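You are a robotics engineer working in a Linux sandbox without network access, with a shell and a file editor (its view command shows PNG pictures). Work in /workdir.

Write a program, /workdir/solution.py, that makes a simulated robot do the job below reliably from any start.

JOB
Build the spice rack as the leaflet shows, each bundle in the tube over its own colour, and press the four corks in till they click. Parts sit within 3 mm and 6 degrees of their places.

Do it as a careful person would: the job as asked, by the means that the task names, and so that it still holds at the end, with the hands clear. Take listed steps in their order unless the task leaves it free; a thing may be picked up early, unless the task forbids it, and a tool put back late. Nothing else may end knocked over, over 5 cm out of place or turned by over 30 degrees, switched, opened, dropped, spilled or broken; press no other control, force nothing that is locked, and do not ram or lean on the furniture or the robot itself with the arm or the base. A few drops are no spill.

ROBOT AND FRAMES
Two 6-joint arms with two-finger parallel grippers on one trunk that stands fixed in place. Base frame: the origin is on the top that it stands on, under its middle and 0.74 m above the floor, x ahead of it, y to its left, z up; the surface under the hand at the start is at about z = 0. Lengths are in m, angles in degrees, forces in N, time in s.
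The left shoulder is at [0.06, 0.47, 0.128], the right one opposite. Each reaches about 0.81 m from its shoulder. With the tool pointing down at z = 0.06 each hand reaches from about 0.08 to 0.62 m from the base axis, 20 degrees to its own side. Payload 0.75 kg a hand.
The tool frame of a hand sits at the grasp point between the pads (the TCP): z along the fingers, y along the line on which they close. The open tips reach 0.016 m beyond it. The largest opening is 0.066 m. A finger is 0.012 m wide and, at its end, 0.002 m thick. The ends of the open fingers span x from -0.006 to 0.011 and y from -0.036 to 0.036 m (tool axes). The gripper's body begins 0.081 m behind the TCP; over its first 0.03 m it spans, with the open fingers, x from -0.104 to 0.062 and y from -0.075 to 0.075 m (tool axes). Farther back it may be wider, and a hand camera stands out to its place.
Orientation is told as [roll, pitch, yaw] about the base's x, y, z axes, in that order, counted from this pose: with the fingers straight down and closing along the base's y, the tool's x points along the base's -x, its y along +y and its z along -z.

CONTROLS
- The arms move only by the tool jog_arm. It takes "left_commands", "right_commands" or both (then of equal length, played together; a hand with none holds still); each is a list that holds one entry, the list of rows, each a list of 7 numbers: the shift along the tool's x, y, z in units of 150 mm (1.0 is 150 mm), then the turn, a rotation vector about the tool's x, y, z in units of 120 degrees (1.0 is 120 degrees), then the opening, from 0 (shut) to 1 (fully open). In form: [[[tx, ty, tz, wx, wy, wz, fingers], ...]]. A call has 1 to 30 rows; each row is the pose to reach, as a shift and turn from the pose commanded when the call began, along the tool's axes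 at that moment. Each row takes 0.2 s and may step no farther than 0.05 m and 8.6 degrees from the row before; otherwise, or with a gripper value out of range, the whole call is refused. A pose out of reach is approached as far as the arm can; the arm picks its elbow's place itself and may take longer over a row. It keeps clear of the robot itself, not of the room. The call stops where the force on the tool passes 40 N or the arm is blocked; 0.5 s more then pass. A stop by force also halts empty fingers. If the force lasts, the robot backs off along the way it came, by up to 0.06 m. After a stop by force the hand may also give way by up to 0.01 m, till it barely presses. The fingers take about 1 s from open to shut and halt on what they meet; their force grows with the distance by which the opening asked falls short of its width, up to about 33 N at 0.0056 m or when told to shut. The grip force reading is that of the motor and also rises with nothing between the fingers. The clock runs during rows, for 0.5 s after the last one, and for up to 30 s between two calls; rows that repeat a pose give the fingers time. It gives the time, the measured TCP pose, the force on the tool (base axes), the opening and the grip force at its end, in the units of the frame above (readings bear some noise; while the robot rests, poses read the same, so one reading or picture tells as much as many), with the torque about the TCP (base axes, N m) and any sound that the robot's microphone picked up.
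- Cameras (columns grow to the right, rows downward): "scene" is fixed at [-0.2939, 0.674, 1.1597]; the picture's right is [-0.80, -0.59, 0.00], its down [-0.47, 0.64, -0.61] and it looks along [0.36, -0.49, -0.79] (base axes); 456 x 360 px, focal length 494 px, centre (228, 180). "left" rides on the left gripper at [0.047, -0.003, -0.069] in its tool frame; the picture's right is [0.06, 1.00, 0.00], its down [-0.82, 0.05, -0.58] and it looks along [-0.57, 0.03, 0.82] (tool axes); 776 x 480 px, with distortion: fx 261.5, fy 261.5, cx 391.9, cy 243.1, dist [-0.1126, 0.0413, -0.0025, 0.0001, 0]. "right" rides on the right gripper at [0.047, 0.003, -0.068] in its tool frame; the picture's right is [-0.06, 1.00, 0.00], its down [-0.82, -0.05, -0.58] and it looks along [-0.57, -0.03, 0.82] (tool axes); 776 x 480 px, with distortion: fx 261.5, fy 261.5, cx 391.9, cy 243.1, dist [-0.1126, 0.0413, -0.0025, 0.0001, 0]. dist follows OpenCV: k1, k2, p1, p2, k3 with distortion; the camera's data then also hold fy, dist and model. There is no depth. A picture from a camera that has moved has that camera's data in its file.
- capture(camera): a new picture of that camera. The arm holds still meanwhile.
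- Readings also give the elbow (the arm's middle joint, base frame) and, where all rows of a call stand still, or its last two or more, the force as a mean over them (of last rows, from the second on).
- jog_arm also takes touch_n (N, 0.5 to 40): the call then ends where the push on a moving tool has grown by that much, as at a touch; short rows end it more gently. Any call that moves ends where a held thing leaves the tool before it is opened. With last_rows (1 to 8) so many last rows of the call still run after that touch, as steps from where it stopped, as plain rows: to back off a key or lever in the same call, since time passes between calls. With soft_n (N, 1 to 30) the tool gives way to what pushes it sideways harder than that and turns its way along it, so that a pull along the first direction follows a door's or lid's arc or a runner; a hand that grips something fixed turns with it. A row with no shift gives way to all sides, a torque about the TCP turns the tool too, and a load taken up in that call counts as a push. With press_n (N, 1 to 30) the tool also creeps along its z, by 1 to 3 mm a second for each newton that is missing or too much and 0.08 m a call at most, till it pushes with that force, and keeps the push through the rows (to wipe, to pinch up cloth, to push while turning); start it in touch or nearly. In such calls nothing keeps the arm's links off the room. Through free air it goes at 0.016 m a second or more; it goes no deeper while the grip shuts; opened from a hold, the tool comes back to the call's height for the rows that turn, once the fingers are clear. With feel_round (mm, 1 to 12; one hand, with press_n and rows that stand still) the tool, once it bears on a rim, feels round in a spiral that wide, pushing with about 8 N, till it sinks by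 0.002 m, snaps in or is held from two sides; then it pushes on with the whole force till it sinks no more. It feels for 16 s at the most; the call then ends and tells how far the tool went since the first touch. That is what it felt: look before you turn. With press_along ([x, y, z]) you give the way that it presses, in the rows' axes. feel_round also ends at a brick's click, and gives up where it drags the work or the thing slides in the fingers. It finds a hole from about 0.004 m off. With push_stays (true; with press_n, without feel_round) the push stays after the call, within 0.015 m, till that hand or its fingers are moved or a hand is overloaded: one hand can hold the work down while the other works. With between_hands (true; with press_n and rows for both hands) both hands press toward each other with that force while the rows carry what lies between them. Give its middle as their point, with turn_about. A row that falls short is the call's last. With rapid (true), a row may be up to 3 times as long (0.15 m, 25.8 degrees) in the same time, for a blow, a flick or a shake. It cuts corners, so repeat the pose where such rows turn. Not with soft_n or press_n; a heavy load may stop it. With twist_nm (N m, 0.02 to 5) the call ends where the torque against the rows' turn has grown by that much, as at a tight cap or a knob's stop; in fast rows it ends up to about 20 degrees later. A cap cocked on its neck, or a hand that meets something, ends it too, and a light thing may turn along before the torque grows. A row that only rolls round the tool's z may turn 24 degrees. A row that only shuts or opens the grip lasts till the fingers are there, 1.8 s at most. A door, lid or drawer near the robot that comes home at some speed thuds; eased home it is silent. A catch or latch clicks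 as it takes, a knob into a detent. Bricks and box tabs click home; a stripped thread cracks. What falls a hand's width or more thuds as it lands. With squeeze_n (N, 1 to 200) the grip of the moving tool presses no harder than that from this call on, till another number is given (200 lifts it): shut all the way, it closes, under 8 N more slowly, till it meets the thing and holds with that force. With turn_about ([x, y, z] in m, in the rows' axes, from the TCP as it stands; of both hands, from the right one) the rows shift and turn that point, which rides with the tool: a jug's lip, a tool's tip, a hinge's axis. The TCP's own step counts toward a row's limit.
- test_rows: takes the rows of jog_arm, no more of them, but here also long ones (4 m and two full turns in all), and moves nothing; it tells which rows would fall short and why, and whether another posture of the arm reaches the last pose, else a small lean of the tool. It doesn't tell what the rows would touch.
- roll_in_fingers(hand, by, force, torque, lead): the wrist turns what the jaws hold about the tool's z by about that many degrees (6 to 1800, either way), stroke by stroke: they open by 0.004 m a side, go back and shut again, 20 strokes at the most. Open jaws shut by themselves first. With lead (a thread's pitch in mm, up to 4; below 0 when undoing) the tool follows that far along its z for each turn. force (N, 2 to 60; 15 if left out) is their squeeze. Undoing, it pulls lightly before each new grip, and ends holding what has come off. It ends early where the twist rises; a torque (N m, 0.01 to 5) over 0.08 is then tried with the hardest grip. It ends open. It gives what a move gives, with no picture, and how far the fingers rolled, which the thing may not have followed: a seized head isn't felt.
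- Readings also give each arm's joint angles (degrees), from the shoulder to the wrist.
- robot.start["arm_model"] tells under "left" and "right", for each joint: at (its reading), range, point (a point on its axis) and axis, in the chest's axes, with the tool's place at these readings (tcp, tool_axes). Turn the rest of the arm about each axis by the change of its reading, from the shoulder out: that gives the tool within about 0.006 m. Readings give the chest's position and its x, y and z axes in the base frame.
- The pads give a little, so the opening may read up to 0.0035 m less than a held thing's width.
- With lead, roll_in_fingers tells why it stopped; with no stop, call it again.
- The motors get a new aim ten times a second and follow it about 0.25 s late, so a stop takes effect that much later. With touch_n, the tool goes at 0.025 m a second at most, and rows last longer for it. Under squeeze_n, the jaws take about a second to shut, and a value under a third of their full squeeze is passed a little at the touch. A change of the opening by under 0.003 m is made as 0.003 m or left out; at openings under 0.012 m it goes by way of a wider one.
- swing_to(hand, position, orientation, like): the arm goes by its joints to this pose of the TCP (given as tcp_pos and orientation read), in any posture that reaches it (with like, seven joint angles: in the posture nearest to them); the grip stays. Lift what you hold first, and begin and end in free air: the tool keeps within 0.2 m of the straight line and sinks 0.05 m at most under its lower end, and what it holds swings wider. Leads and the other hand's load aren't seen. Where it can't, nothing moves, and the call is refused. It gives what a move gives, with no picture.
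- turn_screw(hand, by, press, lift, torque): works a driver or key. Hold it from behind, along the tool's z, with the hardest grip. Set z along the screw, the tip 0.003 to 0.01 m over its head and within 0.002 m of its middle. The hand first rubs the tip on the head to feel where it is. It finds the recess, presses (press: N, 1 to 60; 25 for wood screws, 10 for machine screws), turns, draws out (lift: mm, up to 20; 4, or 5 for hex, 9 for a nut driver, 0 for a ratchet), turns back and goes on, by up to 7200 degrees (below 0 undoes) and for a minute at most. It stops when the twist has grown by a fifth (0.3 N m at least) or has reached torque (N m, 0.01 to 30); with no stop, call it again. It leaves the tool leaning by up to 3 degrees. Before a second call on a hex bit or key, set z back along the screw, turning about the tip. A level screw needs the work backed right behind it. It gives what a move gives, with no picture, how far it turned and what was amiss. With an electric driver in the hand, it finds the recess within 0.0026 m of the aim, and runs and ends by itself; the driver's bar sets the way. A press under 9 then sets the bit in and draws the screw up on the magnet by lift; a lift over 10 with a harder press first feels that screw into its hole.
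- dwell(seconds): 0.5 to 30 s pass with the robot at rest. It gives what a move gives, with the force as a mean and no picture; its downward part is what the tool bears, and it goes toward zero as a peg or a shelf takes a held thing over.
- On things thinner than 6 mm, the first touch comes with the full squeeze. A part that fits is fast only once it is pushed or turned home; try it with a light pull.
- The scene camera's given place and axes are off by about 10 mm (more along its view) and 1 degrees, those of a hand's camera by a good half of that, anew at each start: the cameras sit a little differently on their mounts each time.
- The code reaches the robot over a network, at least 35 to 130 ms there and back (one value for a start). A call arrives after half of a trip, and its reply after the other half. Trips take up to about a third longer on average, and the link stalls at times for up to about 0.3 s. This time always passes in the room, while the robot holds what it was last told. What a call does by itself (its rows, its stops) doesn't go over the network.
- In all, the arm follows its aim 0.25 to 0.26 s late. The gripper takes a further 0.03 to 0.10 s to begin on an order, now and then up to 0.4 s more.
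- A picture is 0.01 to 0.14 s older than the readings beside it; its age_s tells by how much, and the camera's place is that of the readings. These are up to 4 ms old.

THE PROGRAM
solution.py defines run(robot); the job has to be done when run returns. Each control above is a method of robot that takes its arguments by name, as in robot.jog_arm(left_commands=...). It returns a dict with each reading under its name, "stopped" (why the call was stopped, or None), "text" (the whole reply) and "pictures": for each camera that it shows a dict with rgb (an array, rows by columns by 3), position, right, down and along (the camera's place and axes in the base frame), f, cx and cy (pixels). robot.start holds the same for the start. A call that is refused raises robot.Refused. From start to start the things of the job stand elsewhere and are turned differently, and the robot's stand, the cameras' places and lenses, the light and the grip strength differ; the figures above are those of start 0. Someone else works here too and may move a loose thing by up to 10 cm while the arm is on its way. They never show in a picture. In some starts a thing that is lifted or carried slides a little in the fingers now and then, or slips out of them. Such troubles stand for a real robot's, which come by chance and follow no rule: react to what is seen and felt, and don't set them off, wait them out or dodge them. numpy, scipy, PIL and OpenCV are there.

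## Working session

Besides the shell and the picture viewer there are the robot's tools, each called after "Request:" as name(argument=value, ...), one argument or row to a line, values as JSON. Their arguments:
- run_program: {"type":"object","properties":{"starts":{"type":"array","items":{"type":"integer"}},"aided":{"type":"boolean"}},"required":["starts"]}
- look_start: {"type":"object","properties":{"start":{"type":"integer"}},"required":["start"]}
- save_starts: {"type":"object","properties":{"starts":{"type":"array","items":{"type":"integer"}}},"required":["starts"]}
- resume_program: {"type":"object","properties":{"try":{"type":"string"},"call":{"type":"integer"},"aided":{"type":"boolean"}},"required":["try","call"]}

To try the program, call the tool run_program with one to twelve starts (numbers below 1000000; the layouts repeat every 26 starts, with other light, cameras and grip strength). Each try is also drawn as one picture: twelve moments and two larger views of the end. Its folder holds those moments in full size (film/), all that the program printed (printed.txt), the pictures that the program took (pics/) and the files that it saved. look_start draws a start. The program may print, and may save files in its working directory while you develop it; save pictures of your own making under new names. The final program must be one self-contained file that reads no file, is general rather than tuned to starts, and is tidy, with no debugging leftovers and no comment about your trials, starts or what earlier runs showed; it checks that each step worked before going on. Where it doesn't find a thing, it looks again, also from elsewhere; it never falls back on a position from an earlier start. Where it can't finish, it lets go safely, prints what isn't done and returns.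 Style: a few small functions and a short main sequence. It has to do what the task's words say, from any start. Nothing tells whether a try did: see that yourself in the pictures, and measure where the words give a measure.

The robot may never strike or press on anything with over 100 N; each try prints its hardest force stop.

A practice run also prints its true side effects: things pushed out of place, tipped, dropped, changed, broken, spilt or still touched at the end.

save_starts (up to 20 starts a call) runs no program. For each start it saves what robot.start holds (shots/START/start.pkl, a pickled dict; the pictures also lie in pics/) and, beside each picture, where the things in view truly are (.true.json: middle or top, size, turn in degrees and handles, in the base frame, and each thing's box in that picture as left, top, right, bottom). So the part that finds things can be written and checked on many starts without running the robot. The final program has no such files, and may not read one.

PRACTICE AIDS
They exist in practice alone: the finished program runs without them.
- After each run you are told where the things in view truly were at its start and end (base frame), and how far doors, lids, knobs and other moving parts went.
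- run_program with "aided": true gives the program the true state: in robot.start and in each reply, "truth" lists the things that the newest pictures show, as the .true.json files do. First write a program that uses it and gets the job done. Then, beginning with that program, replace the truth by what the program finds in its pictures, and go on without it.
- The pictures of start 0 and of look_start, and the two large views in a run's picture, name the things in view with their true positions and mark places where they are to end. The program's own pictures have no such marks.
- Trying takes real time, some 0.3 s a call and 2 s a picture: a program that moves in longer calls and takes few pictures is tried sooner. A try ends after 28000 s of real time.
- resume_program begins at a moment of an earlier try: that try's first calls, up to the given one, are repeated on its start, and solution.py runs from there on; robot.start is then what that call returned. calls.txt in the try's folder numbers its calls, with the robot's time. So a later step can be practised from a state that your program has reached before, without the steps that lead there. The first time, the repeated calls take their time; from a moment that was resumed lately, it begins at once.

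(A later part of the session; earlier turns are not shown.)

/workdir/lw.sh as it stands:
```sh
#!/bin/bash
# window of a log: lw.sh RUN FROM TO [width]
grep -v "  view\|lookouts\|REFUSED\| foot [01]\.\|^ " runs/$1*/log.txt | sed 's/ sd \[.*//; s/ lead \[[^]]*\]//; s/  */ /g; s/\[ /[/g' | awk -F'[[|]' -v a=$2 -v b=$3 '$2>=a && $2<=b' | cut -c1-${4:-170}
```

```bash
cd /workdir; ./lw.sh 043 384 397 200; ./lw.sh 043 677 683 260; ./lw.sh 043 768 825 120 | grep -v "glide"; grep -h PUSH runs/040_start3/log.txt | head -7 | sed 's/  */ /g'
```

```text
[385|422] glide r z50.3 err [0.6 0.2 0.3] [-0.1 -0.2 0. ] w33.8 
[386|423] glide r z80.6 err [-0.3 -0.4 1.1] [-0. -0.1 -0.1] w33.8 
[386|423] plan tube 69 right cost 2.9 open 42 from [200. -200. 13.2] above [35. -1. 126. 33. 65. 61.] toolz [-7.6 4.2 -5. ] toolx [4.4 -2.4 -8.7] grip [-6.9 0. 122. ]
[391|429] fit#31 tube 0.90 d [1.4 2. 0.2] [-0. -0. -0.] 
[393|431] glide r z50.4 err [-0.6 -0.2 -0.4] [-0.3 0.3 0.3] w41.8 
[394|432] glide r z20.4 err [0.6 -0.1 0. ] [-0.1 -0. -0. ] w41.8 
[396|436] jog_arm {} (right hand): the held thing left the tool; the commanded pose is now the []
[396|436] TROUBLE the tube is not in the fingers
[396|436] free_hands
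[397|437] follow_foot
[677|1124] fit#78 cork 0.79 d [-0.3 -0.2 -0. ] [0. -0. 0.2] 
[679|1126] glide r z47.0 err [-0.6 -0.4 -0.2] [-0.1 -0.2 -0.1] w45.0 
[680|1127] glide r z17.0 err [-0.5 -0.9 0.8] [0.1 0. 0.1] w45.0 
[682|1130] glide r z77.0 err [0.8 0.9 -0.4] [-0. 0.3 0.2] tip [0.9 0.9 -0.4] z 84.8 w27.3 
[683|1133] swing_to {'hand': 'right', 'position': [0.3902135699709394, -0.439923169293696, 0.09445780329429243], 'orientation': [5.757152268111526, 45.81035343445051, 5.969433369966907], 'like': [3.027384798219132, 30.051604015245463, 0.0, 84.53515688175551, 3
[683|1133] TROUBLE the cork is not in the fingers
[683|1133] free_hands
[774|1296] PUSH l [0. -0. -4.] [-2.98, 5.62, 6.54] tip [-0.4 0.9 -0.3] 
[775|1300] PUSH l [0. -0. -6.] [-0.65, 0.42, 13.11] tip [-0.7 0.6 -1. ] 
[776|1304] PUSH l [0. -0. -8.] [0.15, 0.72, 16.02] tip [0.4 0.8 -0. ] 
[777|1308] PUSH l [0. -0. -10.] [-0.31, 2.38, 18.0] tip [-0.3 1. -0.2] 
[778|1312] jog_arm {} ['heard: snap']
[778|1312] PUSH l [0. -0. -12.] [3.0, -6.27, 26.71] tip [-0.4 0.7 -0.6] CLICK
[779|1316] PUSH l [0. 0. 0.] [4.16, -7.54, 5.64] tip [-0.6 -0.1 0.9] CLICK
[780|1318] press
[786|1330] PUSH r [0. 0. -4.] [3.14, 4.54, 14.47] tip [-0.3 0.1 -0.5] 
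[787|1334] PUSH r [0. 0. -6.] [-0.83, -2.37, 12.41] tip [-0.5 -0.9 -0.6] 
[788|1338] PUSH r [0. 0. -8.] [-0.66, -2.84, 15.78] tip [-0.6 -1.3 -0.3] 
[789|1342] PUSH r [0. 0. -10.] [-1.17, -4.5, 17.43] tip [-0.7 -1. 0.1] 
[790|1346] PUSH r [0. 0. -12.] [4.44, 7.92, 27.99] tip [-1. -2.1 -0.1] 
[791|1350] jog_arm {} ['heard: snap']
[791|1350] PUSH r [0. 0. -14.] [2.15, 3.09, 27.2] tip [-0.3 -1.9 -1.1] CLICK
[792|1353] PUSH r [0. 0. 0.] [-2.92, -5.75, -3.41] tip [0.2 -0.4 1.3] CLICK
[793|1356] press
[797|1365] PUSH r [0. 0. -4.] [-5.37, -9.22, 5.69] tip [-0.9 -0.8 -0.2] 
[798|1369] PUSH r [0. 0. -6.] [-0.11, -0.81, 13.38] tip [-0.1 -0.6 -0.6] 
[799|1373] PUSH r [0. 0. -8.] [-2.89, -4.39, 14.05] tip [-0.9 -1.8 -0.1] 
[800|1377] jog_arm {} ['heard: snap']
[800|1377] PUSH r [0. 0. -10.] [1.29, 1.47, 21.32] tip [-0.6 -1.3 -1. ] CLICK
[801|1381] PUSH r [0. 0. 0.] [-2.38, -5.11, -4.48] tip [-0.4 0.3 1.1] CLICK
[802|1382] press
[806|1389] PUSH r [0. 0. -4.] [-2.33, -2.45, 9.68] tip [-0.4 0.1 0. ] 
[807|1393] PUSH r [0. 0. -6.] [-3.86, -6.38, 9.84] tip [-0.1 -0.7 -0.3] 
[808|1396] PUSH r [0. 0. -8.] [-1.92, -1.8, 15.92] tip [-0.2 -0.6 -0. ] 
[809|1400] PUSH r [0. 0. -10.] [-2.34, -4.95, 16.69] tip [-0.8 -0.9 -0. ] 
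[810|1404] PUSH r [0. 0. -12.] [0.07, -0.99, 22.39] tip [-1. -1. -0.3] 
[811|1408] PUSH r [0. 0. -14.] [0.73, 0.96, 27.23] tip [-0.6 -0.9 -0.1] 
[812|1412] PUSH r [0. 0. -16.] [-1.15, -1.9, 27.8] tip [-1.3 -1.9 -0.2] 
[813|1416] PUSH r [0. 0. -18.] [3.34, 6.09, 37.91] tip [-1.3 -1.4 -0.5] 
[814|1419] jog_arm {} (right hand): the force on the tool passed its limit at 40 N (the reading []
[814|1419] PUSH r [0. 0. -20.] None tip [-0.7 -0.4 0.6] 
[815|1424] PUSH r [0. 0. 0.] [3.6, 5.83, -0.43] tip [0.6 0.6 1.2] 
[821|1436] PUSH l [0.4 -0.9 -4. ] [1.99, -3.02, 12.28] tip [0.3 0.5 -1.4] 
[822|1440] PUSH l [0.6 -1.4 -6. ] [2.71, -5.67, 17.22] tip [0.1 -0.3 0. ] 
[823|1444] jog_arm {} ['heard: snap']
[823|1444] PUSH l [0.8 -1.8 -8. ] [-0.86, 1.78, 15.51] tip [-0.2 -0.4 -0.3] CLICK
[824|1447] PUSH l [0. 0. 0.] [2.35, -5.28, 2.89] tip [-0.2 -0.3 0.5] CLICK
[825|1449] free_hands
[903|2042] PUSH l [ 0. -0. -4.] [-3.39, 3.39, 8.27] tip [-0.5 0.5 -0.2] 
[904|2046] PUSH l [ 0. -0. -6.] [-3.6, 5.54, 11.0] tip [-0.4 1.4 -0.6] 
[905|2050] PUSH l [ 0. -0. -8.] [5.34, -7.89, 23.04] tip [-0.7 0.4 -0.3] 
[906|2053] PUSH l [ 0. -0. -10.] [-0.57, 1.15, 19.95] tip [-0.5 0.8 -0.2] 
[907|2057] PUSH l [ 0. -0. -12.] [6.98, -11.48, 32.22] tip [-0.4 0.5 -0.1] 
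[908|2062] PUSH l [ 0. -0. -14.] [3.8, -6.15, 29.47] tip [-1. 1. -0.7] CLICK
[909|2065] PUSH l [0. 0. 0.] [2.22, -4.07, 2.69] tip [0.2 0.6 0.8] CLICK
```

```bash
cd /workdir && ls && wc -l src/*.py && cat build.py && ls dbg tmp | head -100
```

```text
build.py
dbg
dev
lg.sh
lw.sh
pics
res.py
runs
shots
solution.py
src
start0
tmp
  142 src/a_geom.py
  107 src/b_shapes.py
  221 src/c_vision.py
  223 src/d_arm.py
  101 src/e_world.py
  185 src/f_survey.py
  157 src/g_plan.py
  290 src/h_work.py
   83 src/i_job.py
 1509 total
import glob,sys
s=''.join(open(f).read() for f in sorted(glob.glob('/workdir/src/*.py')))
for d in sys.argv[1:]: s+='\n\n'+open(f'/workdir/dbg/{d}.py').read()
open('/workdir/solution.py','w').write(s); compile(s,'solution.py','exec'); print(len(s.splitlines()),'lines')
dbg:
bands.py
cal.py
cal2.py
cork.py
feel.py
log.py
n1.py
n10.py
n2.py
n4.py
peck.py
probe.py
resume.py
selfc.py
stiff.py
wander.py

tmp:
006_start3.pkl
006_start7.pkl
016_start17.pkl
016_start21.pkl
R.pkl
a.py
b.py
b1.py
bun.py
cal.py
cal2.py
cal3.py
cal4.py
data.py
dims.py
ed.py
fits.py
fr.py
fr2.py
fr3.py
fr4.py
kreg.py
lay.py
left0.png
left1.png
lib.py
m.png
m2.png
meas1.py
mont.py
o1.txt
o2.txt
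p1.py
par.sh
right0.png
right1.png
s0.png
s1.png
selfc.py
seq.py
seq2.py
src_040
stat.py
sv.py
u.py
w1.py
```

```bash
cd /workdir && cat src/a_geom.py src/b_shapes.py
```

```text
"""Builds the spice rack: posts, rail, tubes, bundles, corks.

Both arms are first calibrated on the rack's foot. Each part is then found in the hand cameras,
picked up, measured in the grip by the other hand's camera, eased into its place and checked.
Poses are 4x4 matrices in the base frame, in metres; the shapes are written in millimetres.
"""
import contextlib
import copy
import itertools
from collections import namedtuple
from dataclasses import dataclass, replace

import cv2
import numpy as np
from scipy.ndimage import uniform_filter1d
from scipy.optimize import least_squares, linear_sum_assignment
from scipy.spatial import ConvexHull
from scipy.spatial.transform import Rotation

X, Y, Z = np.eye(3)
DEG, MM = np.pi / 180, 1e-3
DOWN = np.diag([-1.0, 1.0, -1.0])
inv, norm = np.linalg.inv, np.linalg.norm


class Trouble(Exception):
    """A step did not work out."""


class Lost(Trouble):
    """The part is not in the fingers any more."""


# ---------------------------------------------------------------- poses and solids

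def rot(vector):
    return cv2.Rodrigues(np.array(vector, float))[0]


def rotvec(matrix):
    return Rotation.from_matrix(matrix[:3, :3]).as_rotvec()


def pose(rotation=np.eye(3), position=(0, 0, 0)):
    matrix = np.eye(4)
    matrix[:3, :3], matrix[:3, 3] = rotation, position
    return matrix


def shift(vector):
    return pose(position=vector)


def twist(six):
    return pose(rot(six[3:]), six[:3])


def flat(x, y, yaw):
    return pose(rot(Z * yaw), (x, y, 0))


def move(matrix, points):
    return np.asarray(points) @ matrix[:3, :3].T + matrix[:3, 3]


def unit(vector):
    return vector / (norm(vector, axis=-1, keepdims=True) + 1e-12)


def bearing(vector):
    return np.arctan2(vector[1], vector[0])


def blend(start, end, share):
    """The pose that lies this share of the way from start to end."""
    turned = rot(rotvec(end @ inv(start)) * share) @ start[:3, :3]
    return pose(turned, start[:3, 3] + (end - start)[:3, 3] * share)


def leaning(azimuth, tilt, roll=0.0):
    """Tool axes with the fingers leaning out of the vertical toward the azimuth."""
    return rot(Z * azimuth) @ rot(-Y * tilt) @ DOWN @ rot(Z * roll)


def disc(radius, z, x=0, corners=24):
    angle = np.arange(corners) * 2 * np.pi / corners
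    radius = radius * (1 + 3.3 / corners ** 2)
    return np.c_[x + radius * np.cos(angle), radius * np.sin(angle), np.full(corners, z)] * MM


def rod(radius, z0, z1, corners=24):
    return np.vstack([disc(radius, z0, 0, corners), disc(radius, z1, 0, corners)])


def rect(xs, ys, z):
    return np.array([[xs[i], ys[j], z] for i, j in ((0, 0), (1, 0), (1, 1), (0, 1))]) * MM


def box(xs, ys, zs):
    return np.vstack([rect(xs, ys, z) for z in zs])


class Hull:
    """Convex pieces, each spanned by two rings of corners: their planes and points on them."""

    def __init__(self, pieces, spacing=10):
        self.planes = np.array([self.faces(piece) for piece in pieces])
        self.skin = np.vstack([self.dots(piece, spacing * MM) for piece in pieces])

    @staticmethod
    def faces(piece):
        planes = np.unique(ConvexHull(piece).equations.round(6), axis=0)
        return np.resize(planes, (14, 4))

    @staticmethod
    def dots(piece, spacing):
        def line(a, b, **options):
            return np.linspace(a, b, int(norm(b - a, axis=-1).max() / spacing) + 2, **options)

        low, high = np.split(piece, 2)
        rings = [*line(low, high), *((end + end.mean(0)) / 2 for end in (low, high))]
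        points = np.vstack([line(a, b)[1:] for ring in rings
                            for a, b in zip(ring, np.roll(ring, 1, 0))])
        return points[np.unique((points / spacing * 1.5).round(), axis=0, return_index=True)[1]]


def planes_of(bodies):
    return np.concatenate([hull.planes @ inv(where) for hull, where in bodies])


def skin_of(bodies):
    return np.vstack([move(where, hull.skin) for hull, where in bodies])


def heights(planes, points):
    """How far each point lies outside each plane: pieces by planes by points."""
    points = np.c_[points, np.ones(len(points))].astype(np.float32)
    return (planes.reshape(-1, 4).astype(np.float32) @ points.T).reshape(len(planes), 14, -1)


def gap(bodies, planes):
    return float(heights(planes, skin_of(bodies)).max(1).min())


# ---------------------------------------------------------------- what the parts look like

# A paint is a colour relative to the table top's, as log red/green, log blue/green, log
# brightness and thin-line darkness, and the change of colour to expect on entering its edge.
Paint = namedtuple("Paint", "mean spread edge")
DARKER, REDDER, YELLOWER, HAZY = (-0.6, -0.6, -0.6), (1.4, -1.4, 0), (0.6, 0.6, -1.2), "hazy"
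BASALT = Paint((0.15, 0.10, -0.8, 0), (0.09, 0.07, 0.7, 9), None)
PIT = Paint((0.15, 0.08, -2.5, 0), (0.4, 0.4, 1.1, 9), DARKER)
LABEL = Paint((0.3, -0.6, -0.4, 0), (0.9, 0.45, 1.0, 9), None)
BORE = Paint(None, None, DARKER)
WOOD = Paint((0.70, -0.45, -1.0, 0), (0.2, 0.35, 0.8, 9), REDDER)
CORK_TAN = Paint((0.50, -0.44, -0.5, 0), (0.11, 0.17, 0.6, 9), REDDER)
BAND_TAN = Paint((0.39, -0.29, -0.3, 0), (0.12, 0.17, 0.6, 9), REDDER)
GLASS = Paint((0.03, 0.0, -0.2, 0.07), (0.08, 0.07, 0.7, 0.055), HAZY)
PAPER = Paint((0.15, 0.01, 0.25, 0), (0.08, 0.08, 0.45, 9), None)
BARE = Paint((0, 0, -0.1, 0), (0.06, 0.07, 0.7, 9), None)
SPICES = {
    "vanilla": Paint((0.33, -0.03, -1.7, 0), (0.2, 0.2, 0.8, 9), DARKER),
    "cinnamon": Paint((0.73, -0.52, -1.0, 0), (0.25, 0.4, 0.9, 9), REDDER),
    "lemongrass": Paint((-0.07, -0.78, -0.7, 0), (0.17, 0.42, 0.9, 9), YELLOWER),
    "vetiver": Paint((0.28, -0.34, -0.35, 0), (0.09, 0.15, 0.8, 9), YELLOWER),
}

SOCKETS, POST_HOLES = (-69, -23, 23, 69), (-110, 110)
LABELS = [rect((x - 17, x + 17), (-39, -25), 33) for x in SOCKETS]

# What counts as seeing a part: the least match of its colours from above, and the least fit of
# its outline from afar and from nearby.
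Sure = namedtuple("Sure", "match afar nearby")


# look: painted pieces, the foremost first; rests: the ways it may lie on the table; holds: the
# points to take it by; width: across the fingers; reversible: either end may lead.
@dataclass(eq=False)
class Kind:
    name: str
    look: list
    hull: Hull
    rests: list
    sure: Sure
    holds: list = ()
    width: float = 0
    reversible: bool = False


def lying(anchor, height, tipped=90):
    return pose(rot(Y * tipped * DEG), np.array([-anchor, 0, height]) * MM)


def holes(socket, post, z):
    return [disc(socket, z, x) for x in SOCKETS] + [disc(post, z, x) for x in POST_HOLES]


FOOT = Kind("foot", [(PIT, holes(13.4, 7.2, 33)), (LABEL, LABELS),
                     (BASALT, [box((-130, 130), (-42, 42), (3, 33))])],
            Hull([box((-130, 130), (-42, 42), (0, 33))]), [np.eye(4)], Sure(0.15, 0.65, 0.45))
BOARD = np.vstack([rect((0, 1), (-210, 210), 5), rect((149, 150), (-210, 210), 266)])
LEAFLET = Kind("leaflet", [(PAPER, [BOARD])],
               Hull([np.vstack([rect((-6, 190), (-213, 213), 0), rect((145, 160), (-213, 213), 270)])]),
               [np.eye(4)], Sure(0.15, 0.5, 0.5))
LEAFLET_EDGE = replace(LEAFLET, look=[(PAPER, [rect((0, 16), (-210, 210), 0)]),
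                                      (BARE, [rect((-20, -2), (-210, 210), 0)])])
RAIL = Kind("rail", [(BORE, holes(13.7, 7.5, 15)), (WOOD, [box((-130, 130), (-23, 23), (0, 15))])],
            Hull([box((-130, 130), (-23, 23), (0, 15))]), [np.eye(4)], Sure(0.42, 0.5, 0.35),
            [(x, 0, 7.5) for x in (0, -7, 7)], 46 * MM, True)
POST = Kind("post", [(WOOD, [rod(10.4, 20, 80), rod(6.9, 0, 100)])],
            Hull([rod(10.5, 20, 80, 12), rod(7, 0, 100, 12)]), [lying(50, 10.5)], Sure(0.42, 0.5, 0.3),
            [(0, 0, 62), (0, 0, 69)], 21 * MM, True)
TUBE = Kind("tube", [(BAND_TAN, [rod(13.3, 128, 140)]), (GLASS, [rod(13, 2, 160)])],
            Hull([rod(13, 0, 160, 12)]), [lying(134, 13)], Sure(0.21, 0.05, 0.17),
            [(0, 0, 118), (0, 0, 146)], 26 * MM)
CORK = Kind("cork", [(CORK_TAN, [rod(14.4, 12, 25.5), np.vstack([disc(9, 0), disc(10.2, 12)])])],
            Hull([rod(14.5, 12, 26, 12), rod(10, 0, 12, 12)]),
            [np.eye(4), lying(19, 14.5), lying(19, 9.5, 70), lying(0, 26, 180)], Sure(0.5, 0.35, 0.35),
            [(0, 0, 21)], 29 * MM)
BUNDLES = {name: Kind(name + " bundle", [(paint, [rod(7, 0, 136)])], Hull([rod(8, 0, 136, 12)]),
                      [lying(68, 8)], Sure(0.35, 0.2, 0.2), [(0, 0, 122)], 16 * MM, True)
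           for name, paint in SPICES.items()}
SITE = Kind("rack", [], Hull([box((-130, 130), (-23, 23), (0, 108)), box((-84, 84), (-15, 15), (0, 187))]), [], None)
KIT = [(RAIL, 1), (POST, 2), (CORK, 4), *((kind, 1) for kind in BUNDLES.values()), (TUBE, 4)]

FINGER = Hull([np.vstack([rect((-6, 6), (0, 2), 16), rect((-38, 38), (0, 26), -50)]),
               box((-35, 35), (0, 26), (-76, -50))], 7)
HAND = Hull([box((-38, 32), (-77, 77), (-103, -73)), box((30, 64), (-18, 18), (-120, -62)),
             box((-110, -30), (-27, 27), (-135, -86)), rod(38, -235, -100, 8)], 18)
FOREARM = Hull([rod(38, -30, 270, 8)], 35)
ARM_BASE = Hull([rod(114, -128, -56, 12), rod(72, -70, 114, 12)], 50)
TRUNK = Hull([rod(55, 0, 70, 12), rod(35, 70, 900, 12)], 200)
UNSEEN = Hull([box((0, 900), (-900, 900), (0, 35)),
               np.vstack([rect((470, 900), (-400, 400), 0), rect((620, 900), (-400, 400), 270)])], 2000)
TABLE = Hull([box((-2000, 2000), (-2000, 2000), (-500, 0))], 4000)


class Part:
    def __init__(self, kind, where, home=False):
        self.kind, self.pose, self.home = kind, where, home
        self.clicked = self.doubted = False

    @property
    def body(self):
        return self.kind.hull, self.pose

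    @property
    def middle(self):
        return move(self.pose, self.kind.hull.skin.mean(0))
```

```bash
cd /workdir && cat src/c_vision.py src/d_arm.py
```

```text
# ---------------------------------------------------------------- seeing

def remap(image, pixels):
    pixels = pixels.astype(np.float32)
    return cv2.remap(image, pixels[..., 0], pixels[..., 1], cv2.INTER_LINEAR,
                     borderMode=cv2.BORDER_REPLICATE)


class View:
    """A hand camera's picture, the camera's pose, and the planes of what blocks its sight."""

    def __init__(self, picture, camera, blocks, table_colour=None):
        self.camera, self.eye, self.blocks = camera, camera[:3, 3], blocks
        self.focal = np.array([picture["f"], picture["fy"]])
        self.centre, self.lens = np.array([picture["cx"], picture["cy"]]), picture["dist"]
        self.rgb = cv2.GaussianBlur(picture["rgb"].astype(np.float32), (0, 0), 0.7) + 6
        self.table_colour = self.commonest() if table_colour is None else table_colour
        self.rgb *= 130 / self.table_colour

    def commonest(self):
        """The table's colour: the commonest among the bright spots where the table is."""
        spots = np.mgrid[0.08:0.55:0.01, -0.5:0.5:0.01, 0:1].reshape(3, -1).T
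        colours = remap(self.rgb, self.pixel(spots[self.sees(spots)])[None])[0]
        colours = colours[colours[:, 1] > np.percentile(colours[:, 1], 30)]
        redness = colours[:, 0] / colours[:, 1]
        return np.median(colours[redness < np.percentile(redness, 20) + 0.03], 0)

    def behind(self, bodies):
        """The same view, with these bodies in its way too."""
        view = copy.copy(self)
        view.blocks = np.concatenate([self.blocks, *(planes_of([body]) for body in bodies)])
        return view

    def pixel(self, points):
        local = (points - self.eye) @ self.camera[:3, :3]
        x, y = (local[..., i] / np.maximum(local[..., 2], 1e-3) for i in (0, 1))
        k1, k2, p1, p2, _ = self.lens
        r = np.minimum(x * x + y * y, 4)
        scale = 1 + r * (k1 + r * k2)
        return np.stack([x * scale + 2 * p1 * x * y + p2 * (r + 2 * x * x),
                         y * scale + 2 * p2 * x * y + p1 * (r + 2 * y * y)], -1) * self.focal + self.centre

    def sees(self, points):
        inside = (abs(self.pixel(points) - self.centre) < self.centre - 12).all(1)
        return inside & in_sight(self.eye, points, self.blocks)

    def contour(self, piece):
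        """Points along a convex piece's silhouette, their pixels and outward normals."""
        local = (piece - self.eye) @ self.camera[:3, :3]
        depth = np.maximum(local[:, 2:], 0.012)
        flatly = local[:, :2] / depth
        order = cv2.convexHull(flatly.astype(np.float32), returnPoints=False)[:, 0]
        order = np.r_[order, order[0]]
        run = np.r_[0, np.cumsum(norm(np.diff(flatly[order], axis=0), axis=1))]
        count = int(np.clip(run[-1] * self.focal[0] / 2.5, 8, 500))
        at = np.interp((np.arange(count) + 0.5) * run[-1] / count, run, np.arange(len(run)))
        a, b, share = order[at.astype(int)], order[at.astype(int) + 1], (at % 1)[:, None]
        wa, wb = (1 - share) / depth[a], share / depth[b]
        points = (piece[a] * wa + piece[b] * wb) / (wa + wb)
        pixels = self.pixel(points)
        along = self.pixel(points + 1e-3 * (piece[b] - piece[a])) - pixels
        return points, pixels, unit(along[:, ::-1] * (1, -1))

    def outline(self, look, where):
        """The visible edges of a part at this pose, piece by piece."""
        def free(mask, pixels):
            return remap(mask, pixels[None])[0] < 128

        cover, edges = np.zeros(self.rgb.shape[:2], np.uint8), []
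        for paint, pieces in look:
            contours, before = [self.contour(move(where, piece)) for piece in pieces], cover.copy()
            for _, pixels, _ in contours:
                cv2.fillPoly(cover, [np.clip(pixels * 8, -1e5, 1e5).astype(np.int32)], 255, shift=3)
            for points, pixels, normals in contours:
                ok = free(cover, pixels + 2 * normals) & free(before, pixels - 2 * normals)
                ok &= self.sees(points)
                if ok.sum() > 2:
                    edges.append((paint, points[ok], pixels[ok], normals[ok]))
        return edges

    def strength(self, paint, pixels, normals, offsets, scale):
        """How well the paint's edge shows at these offsets along the normals. scale: pixels per mm."""
        def colour(extra):
            return remap(self.rgb, pixels[:, None] + (offsets + extra)[..., None] * normals[:, None])

        step = colour(-1) - colour(1)
        if paint.edge == HAZY:
            beside, outer, inner, within = (colour(mm * scale).mean(2) for mm in (1.2, -0.7, -3.3, -5.2))
            lines = np.minimum(beside, within) - (outer + inner) / 2
            haze = (step * np.clip((115 - colour(1.5)) / 60, -1, 1)).mean(2)
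            return uniform_filter1d(4.5 * np.clip(lines, -3, 6) + 3 * np.clip(haze, -3, 8), 11, axis=0)
        return uniform_filter1d(norm(step, axis=2) if paint.edge is None else step @ paint.edge, 3, axis=0)

    def edges(self, look, where, span):
        """Rows of: outline point, its pixel shift per metre, offset to the edge found, weight."""
        rows, offsets = [np.zeros((0, 8))], np.arange(-span, span + 0.1, 0.5)
        for paint, points, pixels, normals in self.outline(look, where):
            nudged = self.pixel(points[:, None] + 1e-5 * np.eye(3)) - pixels[:, None]
            slope = (nudged * normals[:, None]).sum(2) / 1e-5
            strength = self.strength(paint, pixels, normals, offsets, norm(slope, axis=1)[:, None] * MM)
            best = (strength * np.exp(-0.5 * (offsets / span) ** 2)).argmax(1).clip(1, len(offsets) - 2)
            a, b, c = (strength[np.arange(len(best)), best + i] for i in (-1, 0, 1))
            offset = offsets[best] + 0.25 * np.clip((a - c) / np.minimum(a - 2 * b + c, -1e-6), -2, 2)
            rows.append(np.c_[points, slope, offset, np.clip(b / 12 - 0.3, 0, 1)])
        return np.vstack(rows)


def in_frame(camera, points):
    local = move(inv(camera), points)
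    return (abs(local[:, :2]) < local[:, 2:] * (1.3, 0.85)).all(1)


def in_sight(eye, points, planes):
    """Which of the points no convex piece hides from the eye."""
    start, end = heights(planes, eye[None]), heights(planes, points)
    near = ~((start > 0) & (end > 0)).any(1).all(1) & (start > 0).any((1, 2))
    start, end = start[near], end[near]
    crossing = start / np.where(start == end, 1e-9, start - end)
    enter = np.where(start > 0, np.where(end > 0, 2, crossing), 0).max(1)
    leave = np.where((start <= 0) & (end > 0), crossing, 1).min(1)
    return (enter >= leave).all(0)


Fit = namedtuple("Fit", "pose score cover")


def fit(views, look, guess, spread, frame=None, spans=(6, 4, 3, 2, 2), start=(0,) * 6):
    """Moves the guess till its outline lies on the pictures' edges.

    spread: the expected error in mm and degrees, along and about the axes of the frame.
    The score is the share of the outline that found its edge."""
    frame = shift(guess[:3, 3]) if frame is None else frame
    prior = np.diag(1 / (np.array(spread) * np.repeat([MM, DEG], 3)) ** 2)
    error = np.array(start, float)
    for span in spans:
        where = frame @ twist(error) @ inv(frame) @ guess
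        rows = np.vstack([view.edges(look, where, span) for view in views])
        slope = rows[:, 3:6] @ frame[:3, :3]
        slope = np.c_[slope, np.cross(move(inv(frame), rows[:, :3]) - error[:3], slope)]
        wanted = rows[:, 6] + slope @ error
        for tolerance in np.geomspace(span, max(span / 5, 0.4), 6):
            weight = rows[:, 7] / (1 + ((wanted - slope @ error) / tolerance) ** 2) ** 2
            stiffness = slope.T @ (slope * weight[:, None]) + prior
            error = np.linalg.solve(stiffness, slope.T @ (weight * wanted))
    score = (rows[:, 7] * (abs(wanted - slope @ error) < 0.9)).sum() / max(len(rows), 30)
    return Fit(frame @ twist(error) @ inv(frame) @ guess, score, inv(stiffness))


CELL = 0.002


class Map:
    """The views' colours laid out on a level plane, seen from above."""

    def __init__(self, views, height, low, high):
        self.low = np.array(low[:2])
        xs, ys = (np.arange(a, b, CELL) for a, b in zip(low[:2], high[:2]))
        spots = np.stack(np.meshgrid(xs, ys, [height]), -1)[:, :, 0]
        total, weights = 0, 1e-12
        for view in views:
            coarse = spots[::3, ::3]
            seen = view.sees(coarse.reshape(-1, 3)).reshape(coarse.shape[:2])
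            seen = seen.repeat(3, 0).repeat(3, 1)[:len(ys), :len(xs)]
            ray = view.eye - spots
            weight = seen * (ray[..., 2] / norm(ray, axis=2)) ** 12 / ray[..., 2] ** 2
            total = total + weight[..., None] * remap(colour_measures(view.rgb), view.pixel(spots))
            weights = weights + weight
        self.colours, self.seen = total / weights[..., None], (weights > 1e-3).astype(np.float32)

    def erase(self, part):
        corners = (skin_of([part.body])[:, :2] - self.low) / CELL
        cv2.fillConvexPoly(self.seen, cv2.convexHull(corners.round().astype(np.int32)), 0)

    def matches(self, look, rest):
        """For each cell the best match of the part's top view, and the turn that gives it."""
        painted = [None if paint.mean is None else likeness(self.colours, paint) * self.seen
                   for paint, _ in look]
        radius = max(norm(move(rest, piece)[:, :2], axis=1).max() for _, pieces in look for piece in pieces)
        size, best, turns = int(radius / CELL) + 5, np.full(self.seen.shape, -1.0), np.zeros(self.seen.shape)
        for yaw in np.arange(0, 2 * np.pi, max(3 * DEG, 0.005 / radius)):
            cover, scores = np.zeros((2 * size + 1,) * 2, np.uint8), []
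            for (paint, pieces), image in zip(look, painted):
                inside = top_view(paint, [move(flat(0, 0, yaw) @ rest, piece) for piece in pieces], size)
                inside, cover = inside & ~cover, cover | inside
                if image is not None:
                    rim = cv2.dilate(inside, np.ones((5, 5))) & ~inside
                    stencil = inside / inside.sum() - rim / rim.sum()
                    scores.append(cv2.filter2D(image, -1, stencil, borderType=cv2.BORDER_CONSTANT))
            score = np.maximum(scores, 0).prod(0) ** (1 / len(scores))
            turns[score > best], best = yaw, np.maximum(best, score)
        return best, turns

    def candidates(self, kind, count):
        """Likely poses of a part on the table, the best first."""
        found = []
        for rest in kind.rests:
            best, turns = self.matches(kind.look, rest)
            rows, columns = np.nonzero((best == cv2.dilate(best, np.ones((11, 11)))) & (best > kind.sure.match))
            found += [(best[r, c], flat(*(self.low + CELL * np.array([c, r])), turns[r, c]) @ rest)
                      for r, c in zip(rows, columns)]
        return sorted(found, key=lambda item: -item[0])[:count]


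def colour_measures(rgb):
    logs = np.log(rgb / 130)
    bright = logs.mean(2)
    dip = cv2.morphologyEx(bright, cv2.MORPH_BLACKHAT, np.ones((5, 5)))
    return np.dstack([logs[..., 0] - logs[..., 1], logs[..., 2] - logs[..., 1], bright, dip])


def likeness(colours, paint):
    return (1 / (1 + (((colours - paint.mean) / paint.spread) ** 2).sum(-1) ** 2)).astype(np.float32)


def top_view(paint, pieces, size):
    mask = np.zeros((2 * size + 1,) * 2, np.uint8)
    for piece in pieces:
        cv2.fillConvexPoly(mask, cv2.convexHull(((piece[:, :2] / CELL + size) * 8).astype(np.int32)), 1, shift=3)
    return mask & ~cv2.erode(mask, np.ones((3, 3)), iterations=2) if paint.edge == HAZY else mask


# ---------------------------------------------------------------- the arms

WIDE_OPEN = 0.066
# For each joint: how much the upper arm, forearm and hand weigh on it; and in degrees its
# friction, its further friction for each metre of that lever, and its sag for each metre.
BURDEN = np.array([[0, 0, 0], [1, 0.75, 0.25], [0, 1, 0.4], [0, 0, 1], [0, 0, 1], [0, 0, 0]])
FRICTION, LOAD_FRICTION, SAG = np.array([[0.15, 0.46, 0.37, 0.13, 0.24, 0.17],
                                         [0, 1.64, 0.13, 0.56, 0.15, 0],
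                                         [0, 3.36, 1.23, 2.31, 1.09, 0]]) * DEG
STIFFNESS = np.array([170, 170, 250, 58, 58, 27])  # N m per radian


def camera_pose(picture):
    axes = np.c_[picture["right"], picture["down"], picture["along"]]
    return pose(Rotation.from_matrix(axes).as_matrix(), picture["position"])


class Arm:
    """One arm's kinematics and moves. Joints and poses are the true ones, as calibrated."""

    def __init__(self, robot, side):
        model = robot.start["arm_model"][side]
        self.robot, self.side, self.partner = robot, side, None
        self.signs = np.array([-1, 1, 1, -1, 1, -1]) if side == "left" else np.ones(6)
        self.limits = np.sort([self.radians(ends) for ends in np.transpose(model["range"])], axis=0)
        spans = np.diff([*np.array(model["point"])[[1, 3, 5]], model["tcp"]], axis=0)
        waist, shoulder = self.radians(model["at"])[:2]
        self.shoulder = np.add(model["point"][1], robot.start["chest position"])
        self.links = norm(spans, axis=1)
        self.bend = np.arctan2(spans[0] @ rot(Z * waist) @ X, spans[0, 2]) - shoulder
        self.errors = np.zeros(12)
        self.load, self.grip, self.opening, self.table_colour = None, None, WIDE_OPEN, None
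        self.clicked = False
        self.note(robot.start)
        self.aim, self.trim = self.read, 0
        self.mount = inv(self.forward(self.read)) @ camera_pose(robot.start["pictures"][side])

    def radians(self, angles):
        return np.delete(angles, 2) * self.signs * DEG

    def note(self, reply):
        axes = Rotation.from_euler("xyz", reply[self.side + "_orientation"], degrees=True).as_matrix()
        rough = self.radians(reply[self.side + "_joint angles"])
        fine = self.postures(pose(axes @ DOWN, reply[self.side + "_tcp_pos"]), -1)
        self.read = next((q for q in fine if abs(q - rough).max() < DEG), rough)
        self.width, self.reply = reply[self.side + "_width"], reply

    def call(self, control, **arguments):
        reply = getattr(self.robot, control)(**arguments)
        for arm in (self, self.partner):
            arm.clicked |= any(sound in reply["text"].partition("heard:")[2] for sound in ("snap", "click"))
            if control != "capture":
                arm.note(reply)
        return reply

    def forearm(self, q):
        waist = rot(Z * q[0])
        elbow = self.shoulder + waist @ rot(Y * (q[1] + self.bend)) @ Z * self.links[0]
        return pose(waist @ rot(Y * (q[1] + q[2])), elbow)

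    def forward(self, q):
        wrist = pose(rot(Z * q[3]) @ rot(Y * q[4]) @ rot(Z * q[5]), Z * self.links[1])
        return self.forearm(q) @ wrist @ shift(Z * self.links[2])

    def postures(self, tool, margin=4 * DEG):
        """The sets of joint angles that give this tool pose."""
        upper, fore, hand = self.links
        wrist = tool[:3, 3] - tool[:3, 2] * hand - self.shoulder
        cosine = (wrist @ wrist - upper ** 2 - fore ** 2) / (2 * upper * fore)
        if abs(cosine) >= 1:
            return []
        elbow, waist = np.arccos(cosine), bearing(wrist)
        lift = np.arccos(wrist[2] / norm(wrist)) - np.arctan2(fore * np.sin(elbow), upper + fore * cosine)
        rest = (rot(Z * waist) @ rot(Y * (lift + elbow))).T @ tool[:3, :3]
        both = np.array([[waist, lift - self.bend, elbow + self.bend, bearing(way * rest[:, 2]),
                          way * np.arccos(np.clip(rest[2, 2], -1, 1)),
                          np.arctan2(way * rest[2, 1], -way * rest[2, 0])] for way in (1, -1)])
        return [q for q in both if (q > self.limits[0] + margin).all() and (q < self.limits[1] - margin).all()]

    def follow(self, tool, q, margin=DEG):
        """The posture for this tool pose that continues posture q, if there is one."""
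        return next((new for new in self.postures(tool, margin) if abs(new - q).max() < 60 * DEG), None)

    def camera(self, read, errors=None):
        """The camera's pose at these joint readings. errors: six joint offsets, six of the mount."""
        errors = self.errors if errors is None else errors
        return self.forward(read + errors[:6]) @ self.mount @ twist(errors[6:])

    def command(self, q, way):
        """The aim that brings the soft joints to q, each coming forward (way 1) or back (-1)."""
        fore, tool = self.forearm(q), self.forward(q)
        links = [fore[:3, 3] - self.shoulder, fore[:3, 2] * self.links[1], tool[:3, 2] * self.links[2]]
        axes = [Z, fore[:3, 1], fore[:3, 1], fore[:3, 2], fore[:3, :3] @ rot(Z * q[3]) @ Y, tool[:3, 2]]
        lever = (np.cross(Z, BURDEN @ links) * axes).sum(1)
        return q - self.errors[:6] + self.trim + way * (FRICTION + LOAD_FRICTION * abs(lever)) - SAG * lever

    @property
    def q(self):
        return self.read + self.errors[:6]

    @property
    def tool(self):
        return self.forward(self.q)

    @property
    def held(self):
        return self.tool @ inv(self.grip)

    def fingers(self, tool, opening):
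        return [(FINGER, tool @ pose(rot(Z * turn)) @ shift(Y * opening / 2)) for turn in (0, np.pi)]

    def limbs(self, q):
        return [(HAND, self.forward(q)), (FOREARM, self.forearm(q))]

    def bodies(self, q):
        """The arm in this posture, with what it holds."""
        tool = self.forward(q)
        held = [(self.load.kind.hull, tool @ inv(self.grip))] if self.load else []
        return self.fingers(tool, self.width) + self.limbs(q) + held

    def aims(self, path):
        """What to command so that the joints pass through these postures."""
        steps = np.diff([self.q, *path], axis=0) / (0.06 * DEG)
        ways = itertools.accumulate(steps, lambda way, step: np.clip(way + step, -1, 1), initial=0)
        return [self.command(q, way) for q, way in zip(path, list(ways)[1:])]

    def swing(self, q):
        """Goes by the joints to this posture; by halves where that is far or the tool would stray."""
        tips = np.array([self.forward(between)[:3, 3] for between in np.linspace(self.q, q, 7)])
        straight = norm(tips - np.linspace(tips[0], tips[-1], 7), axis=1).max() < 0.12
        level, span = tips[:, 2].min() > min(tips[[0, -1], 2]) - 0.03, abs(q - self.q).max()
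        if straight and level and span < 150 * DEG and self.order_swing(q):
            if self.reply["stopped"] or abs(self.q - q).max() > 8 * DEG:
                self.aim = self.read
                self.check_hold()
                raise Trouble(f"the {self.side} arm was stopped on its way")
        elif span < 12 * DEG:
            raise Trouble(f"the {self.side} arm will not go there")
        else:
            cuts = [self.q + (q - self.q) * share for share in (0.5, 0.35, 0.65)]
            self.swing(max(cuts, key=lambda cut: min(abs(cut[4]), 15 * DEG)))
            self.swing(q)

    def order_swing(self, q):
        """Tells whether the robot took the order."""
        self.trim = 0
        aim = self.aims([q])[0]
        tool = self.forward(aim)
        angles = Rotation.from_matrix(tool[:3, :3] @ DOWN).as_euler("xyz", degrees=True)
        try:
            self.call("swing_to", hand=self.side, position=tool[:3, 3].tolist(), orientation=angles.tolist(),
                      like=np.insert(aim * self.signs / DEG, 2, 0).tolist())
        except self.robot.Refused:
            return False
        self.aim = aim
        return True

    def jog(self, aims, **options):
        steps = [inv(self.forward(self.aim)) @ self.forward(aim) for aim in aims]
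        rows = [[*(step[:3, 3] / 0.15), *(rotvec(step) / (120 * DEG)), self.opening / WIDE_OPEN]
                for step in steps]
        self.call("jog_arm", **{self.side + "_commands": [np.array(rows).tolist()]}, **options)
        short = "out of reach" in self.reply["text"]
        self.aim = self.read if short or self.reply["stopped"] else aims[-1]
        self.check_hold()
        if short and norm((self.tool - self.forward(aims[-1] + self.errors[:6]))[:3, 3]) > 0.02:
            raise Trouble(f"the {self.side} arm falls short")

    @property
    def holding(self):
        return bool(self.load) and -0.0055 < self.width - self.load.kind.width < 0.003

    def check_hold(self):
        if self.load and not self.holding:
            raise Lost(f"the {self.load.kind.name} is not in the fingers")

    def glide(self, goal, pace=0.008):
        """Moves the tool along a straight line."""
        start, path = self.tool, [self.q]
        length = max(norm((goal - start)[:3, 3]) / pace, norm(rotvec(goal @ inv(start))) / (3 * DEG))
        for share in np.linspace(0, 1, int(np.clip(length + 1, 2, 30)) + 1)[1:]:
            path.append(self.follow(blend(start, goal, share), path[-1]))
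            if path[-1] is None:
                raise Trouble(f"the {self.side} arm cannot reach along there")
        try:
            self.jog(self.aims(path[1:]))
        except self.robot.Refused as refusal:
            raise Trouble(f"the {self.side} arm cannot glide there: {refusal}") from refusal

    def steer(self, goal, tolerance=0.0012, tries=3, pace=0.004):
        """Glides through free air to the goal, again and again till the tool is close to it."""
        for _ in range(tries):
            self.glide(goal, pace)
            self.trim = self.trim + 0.3 * (self.follow(goal, self.q) - self.q)
            if norm((self.tool - goal)[:3, 3] * (1, 1, 0.5)) < tolerance:
                break

    def stir(self, goal, radius):
        """Takes the held part to its goal in small criss-cross strokes, which spare the stiff shoulder."""
        def spot(q):
            off = inv(goal) @ self.forward(q) @ inv(self.grip)
            return np.r_[off[:3, 3], rotvec(off) * norm(self.load.kind.hull.skin[:, :2], axis=1).max()]

        end, rows = self.follow(goal @ self.grip, self.q), np.arange(1, 31)
        slopes = np.transpose([(spot(end + tiny) - spot(end)) * 1e5 for tiny in np.eye(6) / 1e5])
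        sideways = np.linalg.pinv(slopes * (1, 0, 1, 1, 1, 1), 1e-3)[:, :2]
        strokes = radius * np.sin(rows * np.pi / 3) * [np.cos(rows * np.pi / 14), np.sin(rows * np.pi / 14)]
        shares = np.interp(rows, (0, 3, 30), (0, 0.45, 1))[:, None]
        self.jog(self.aims(self.q + (end - self.q) * shares + (sideways @ strokes).T))

    def push(self, point, force):
        """Bears with this force on what the tool touches at the point."""
        local = move(inv(self.tool), point)
        torques = [(move(self.forward(self.q + tiny), local) - point) @ force * 1e5 for tiny in np.eye(6) / 1e5]
        aim = self.command(self.q, np.clip(torques, -1, 1)) + torques / STIFFNESS
        self.jog([*np.linspace(self.aim, aim, 5)[1:], aim, aim])

    def open_to(self, width, **options):
        if width != self.opening:
            self.opening = width
            self.jog([self.aim], **options)
```

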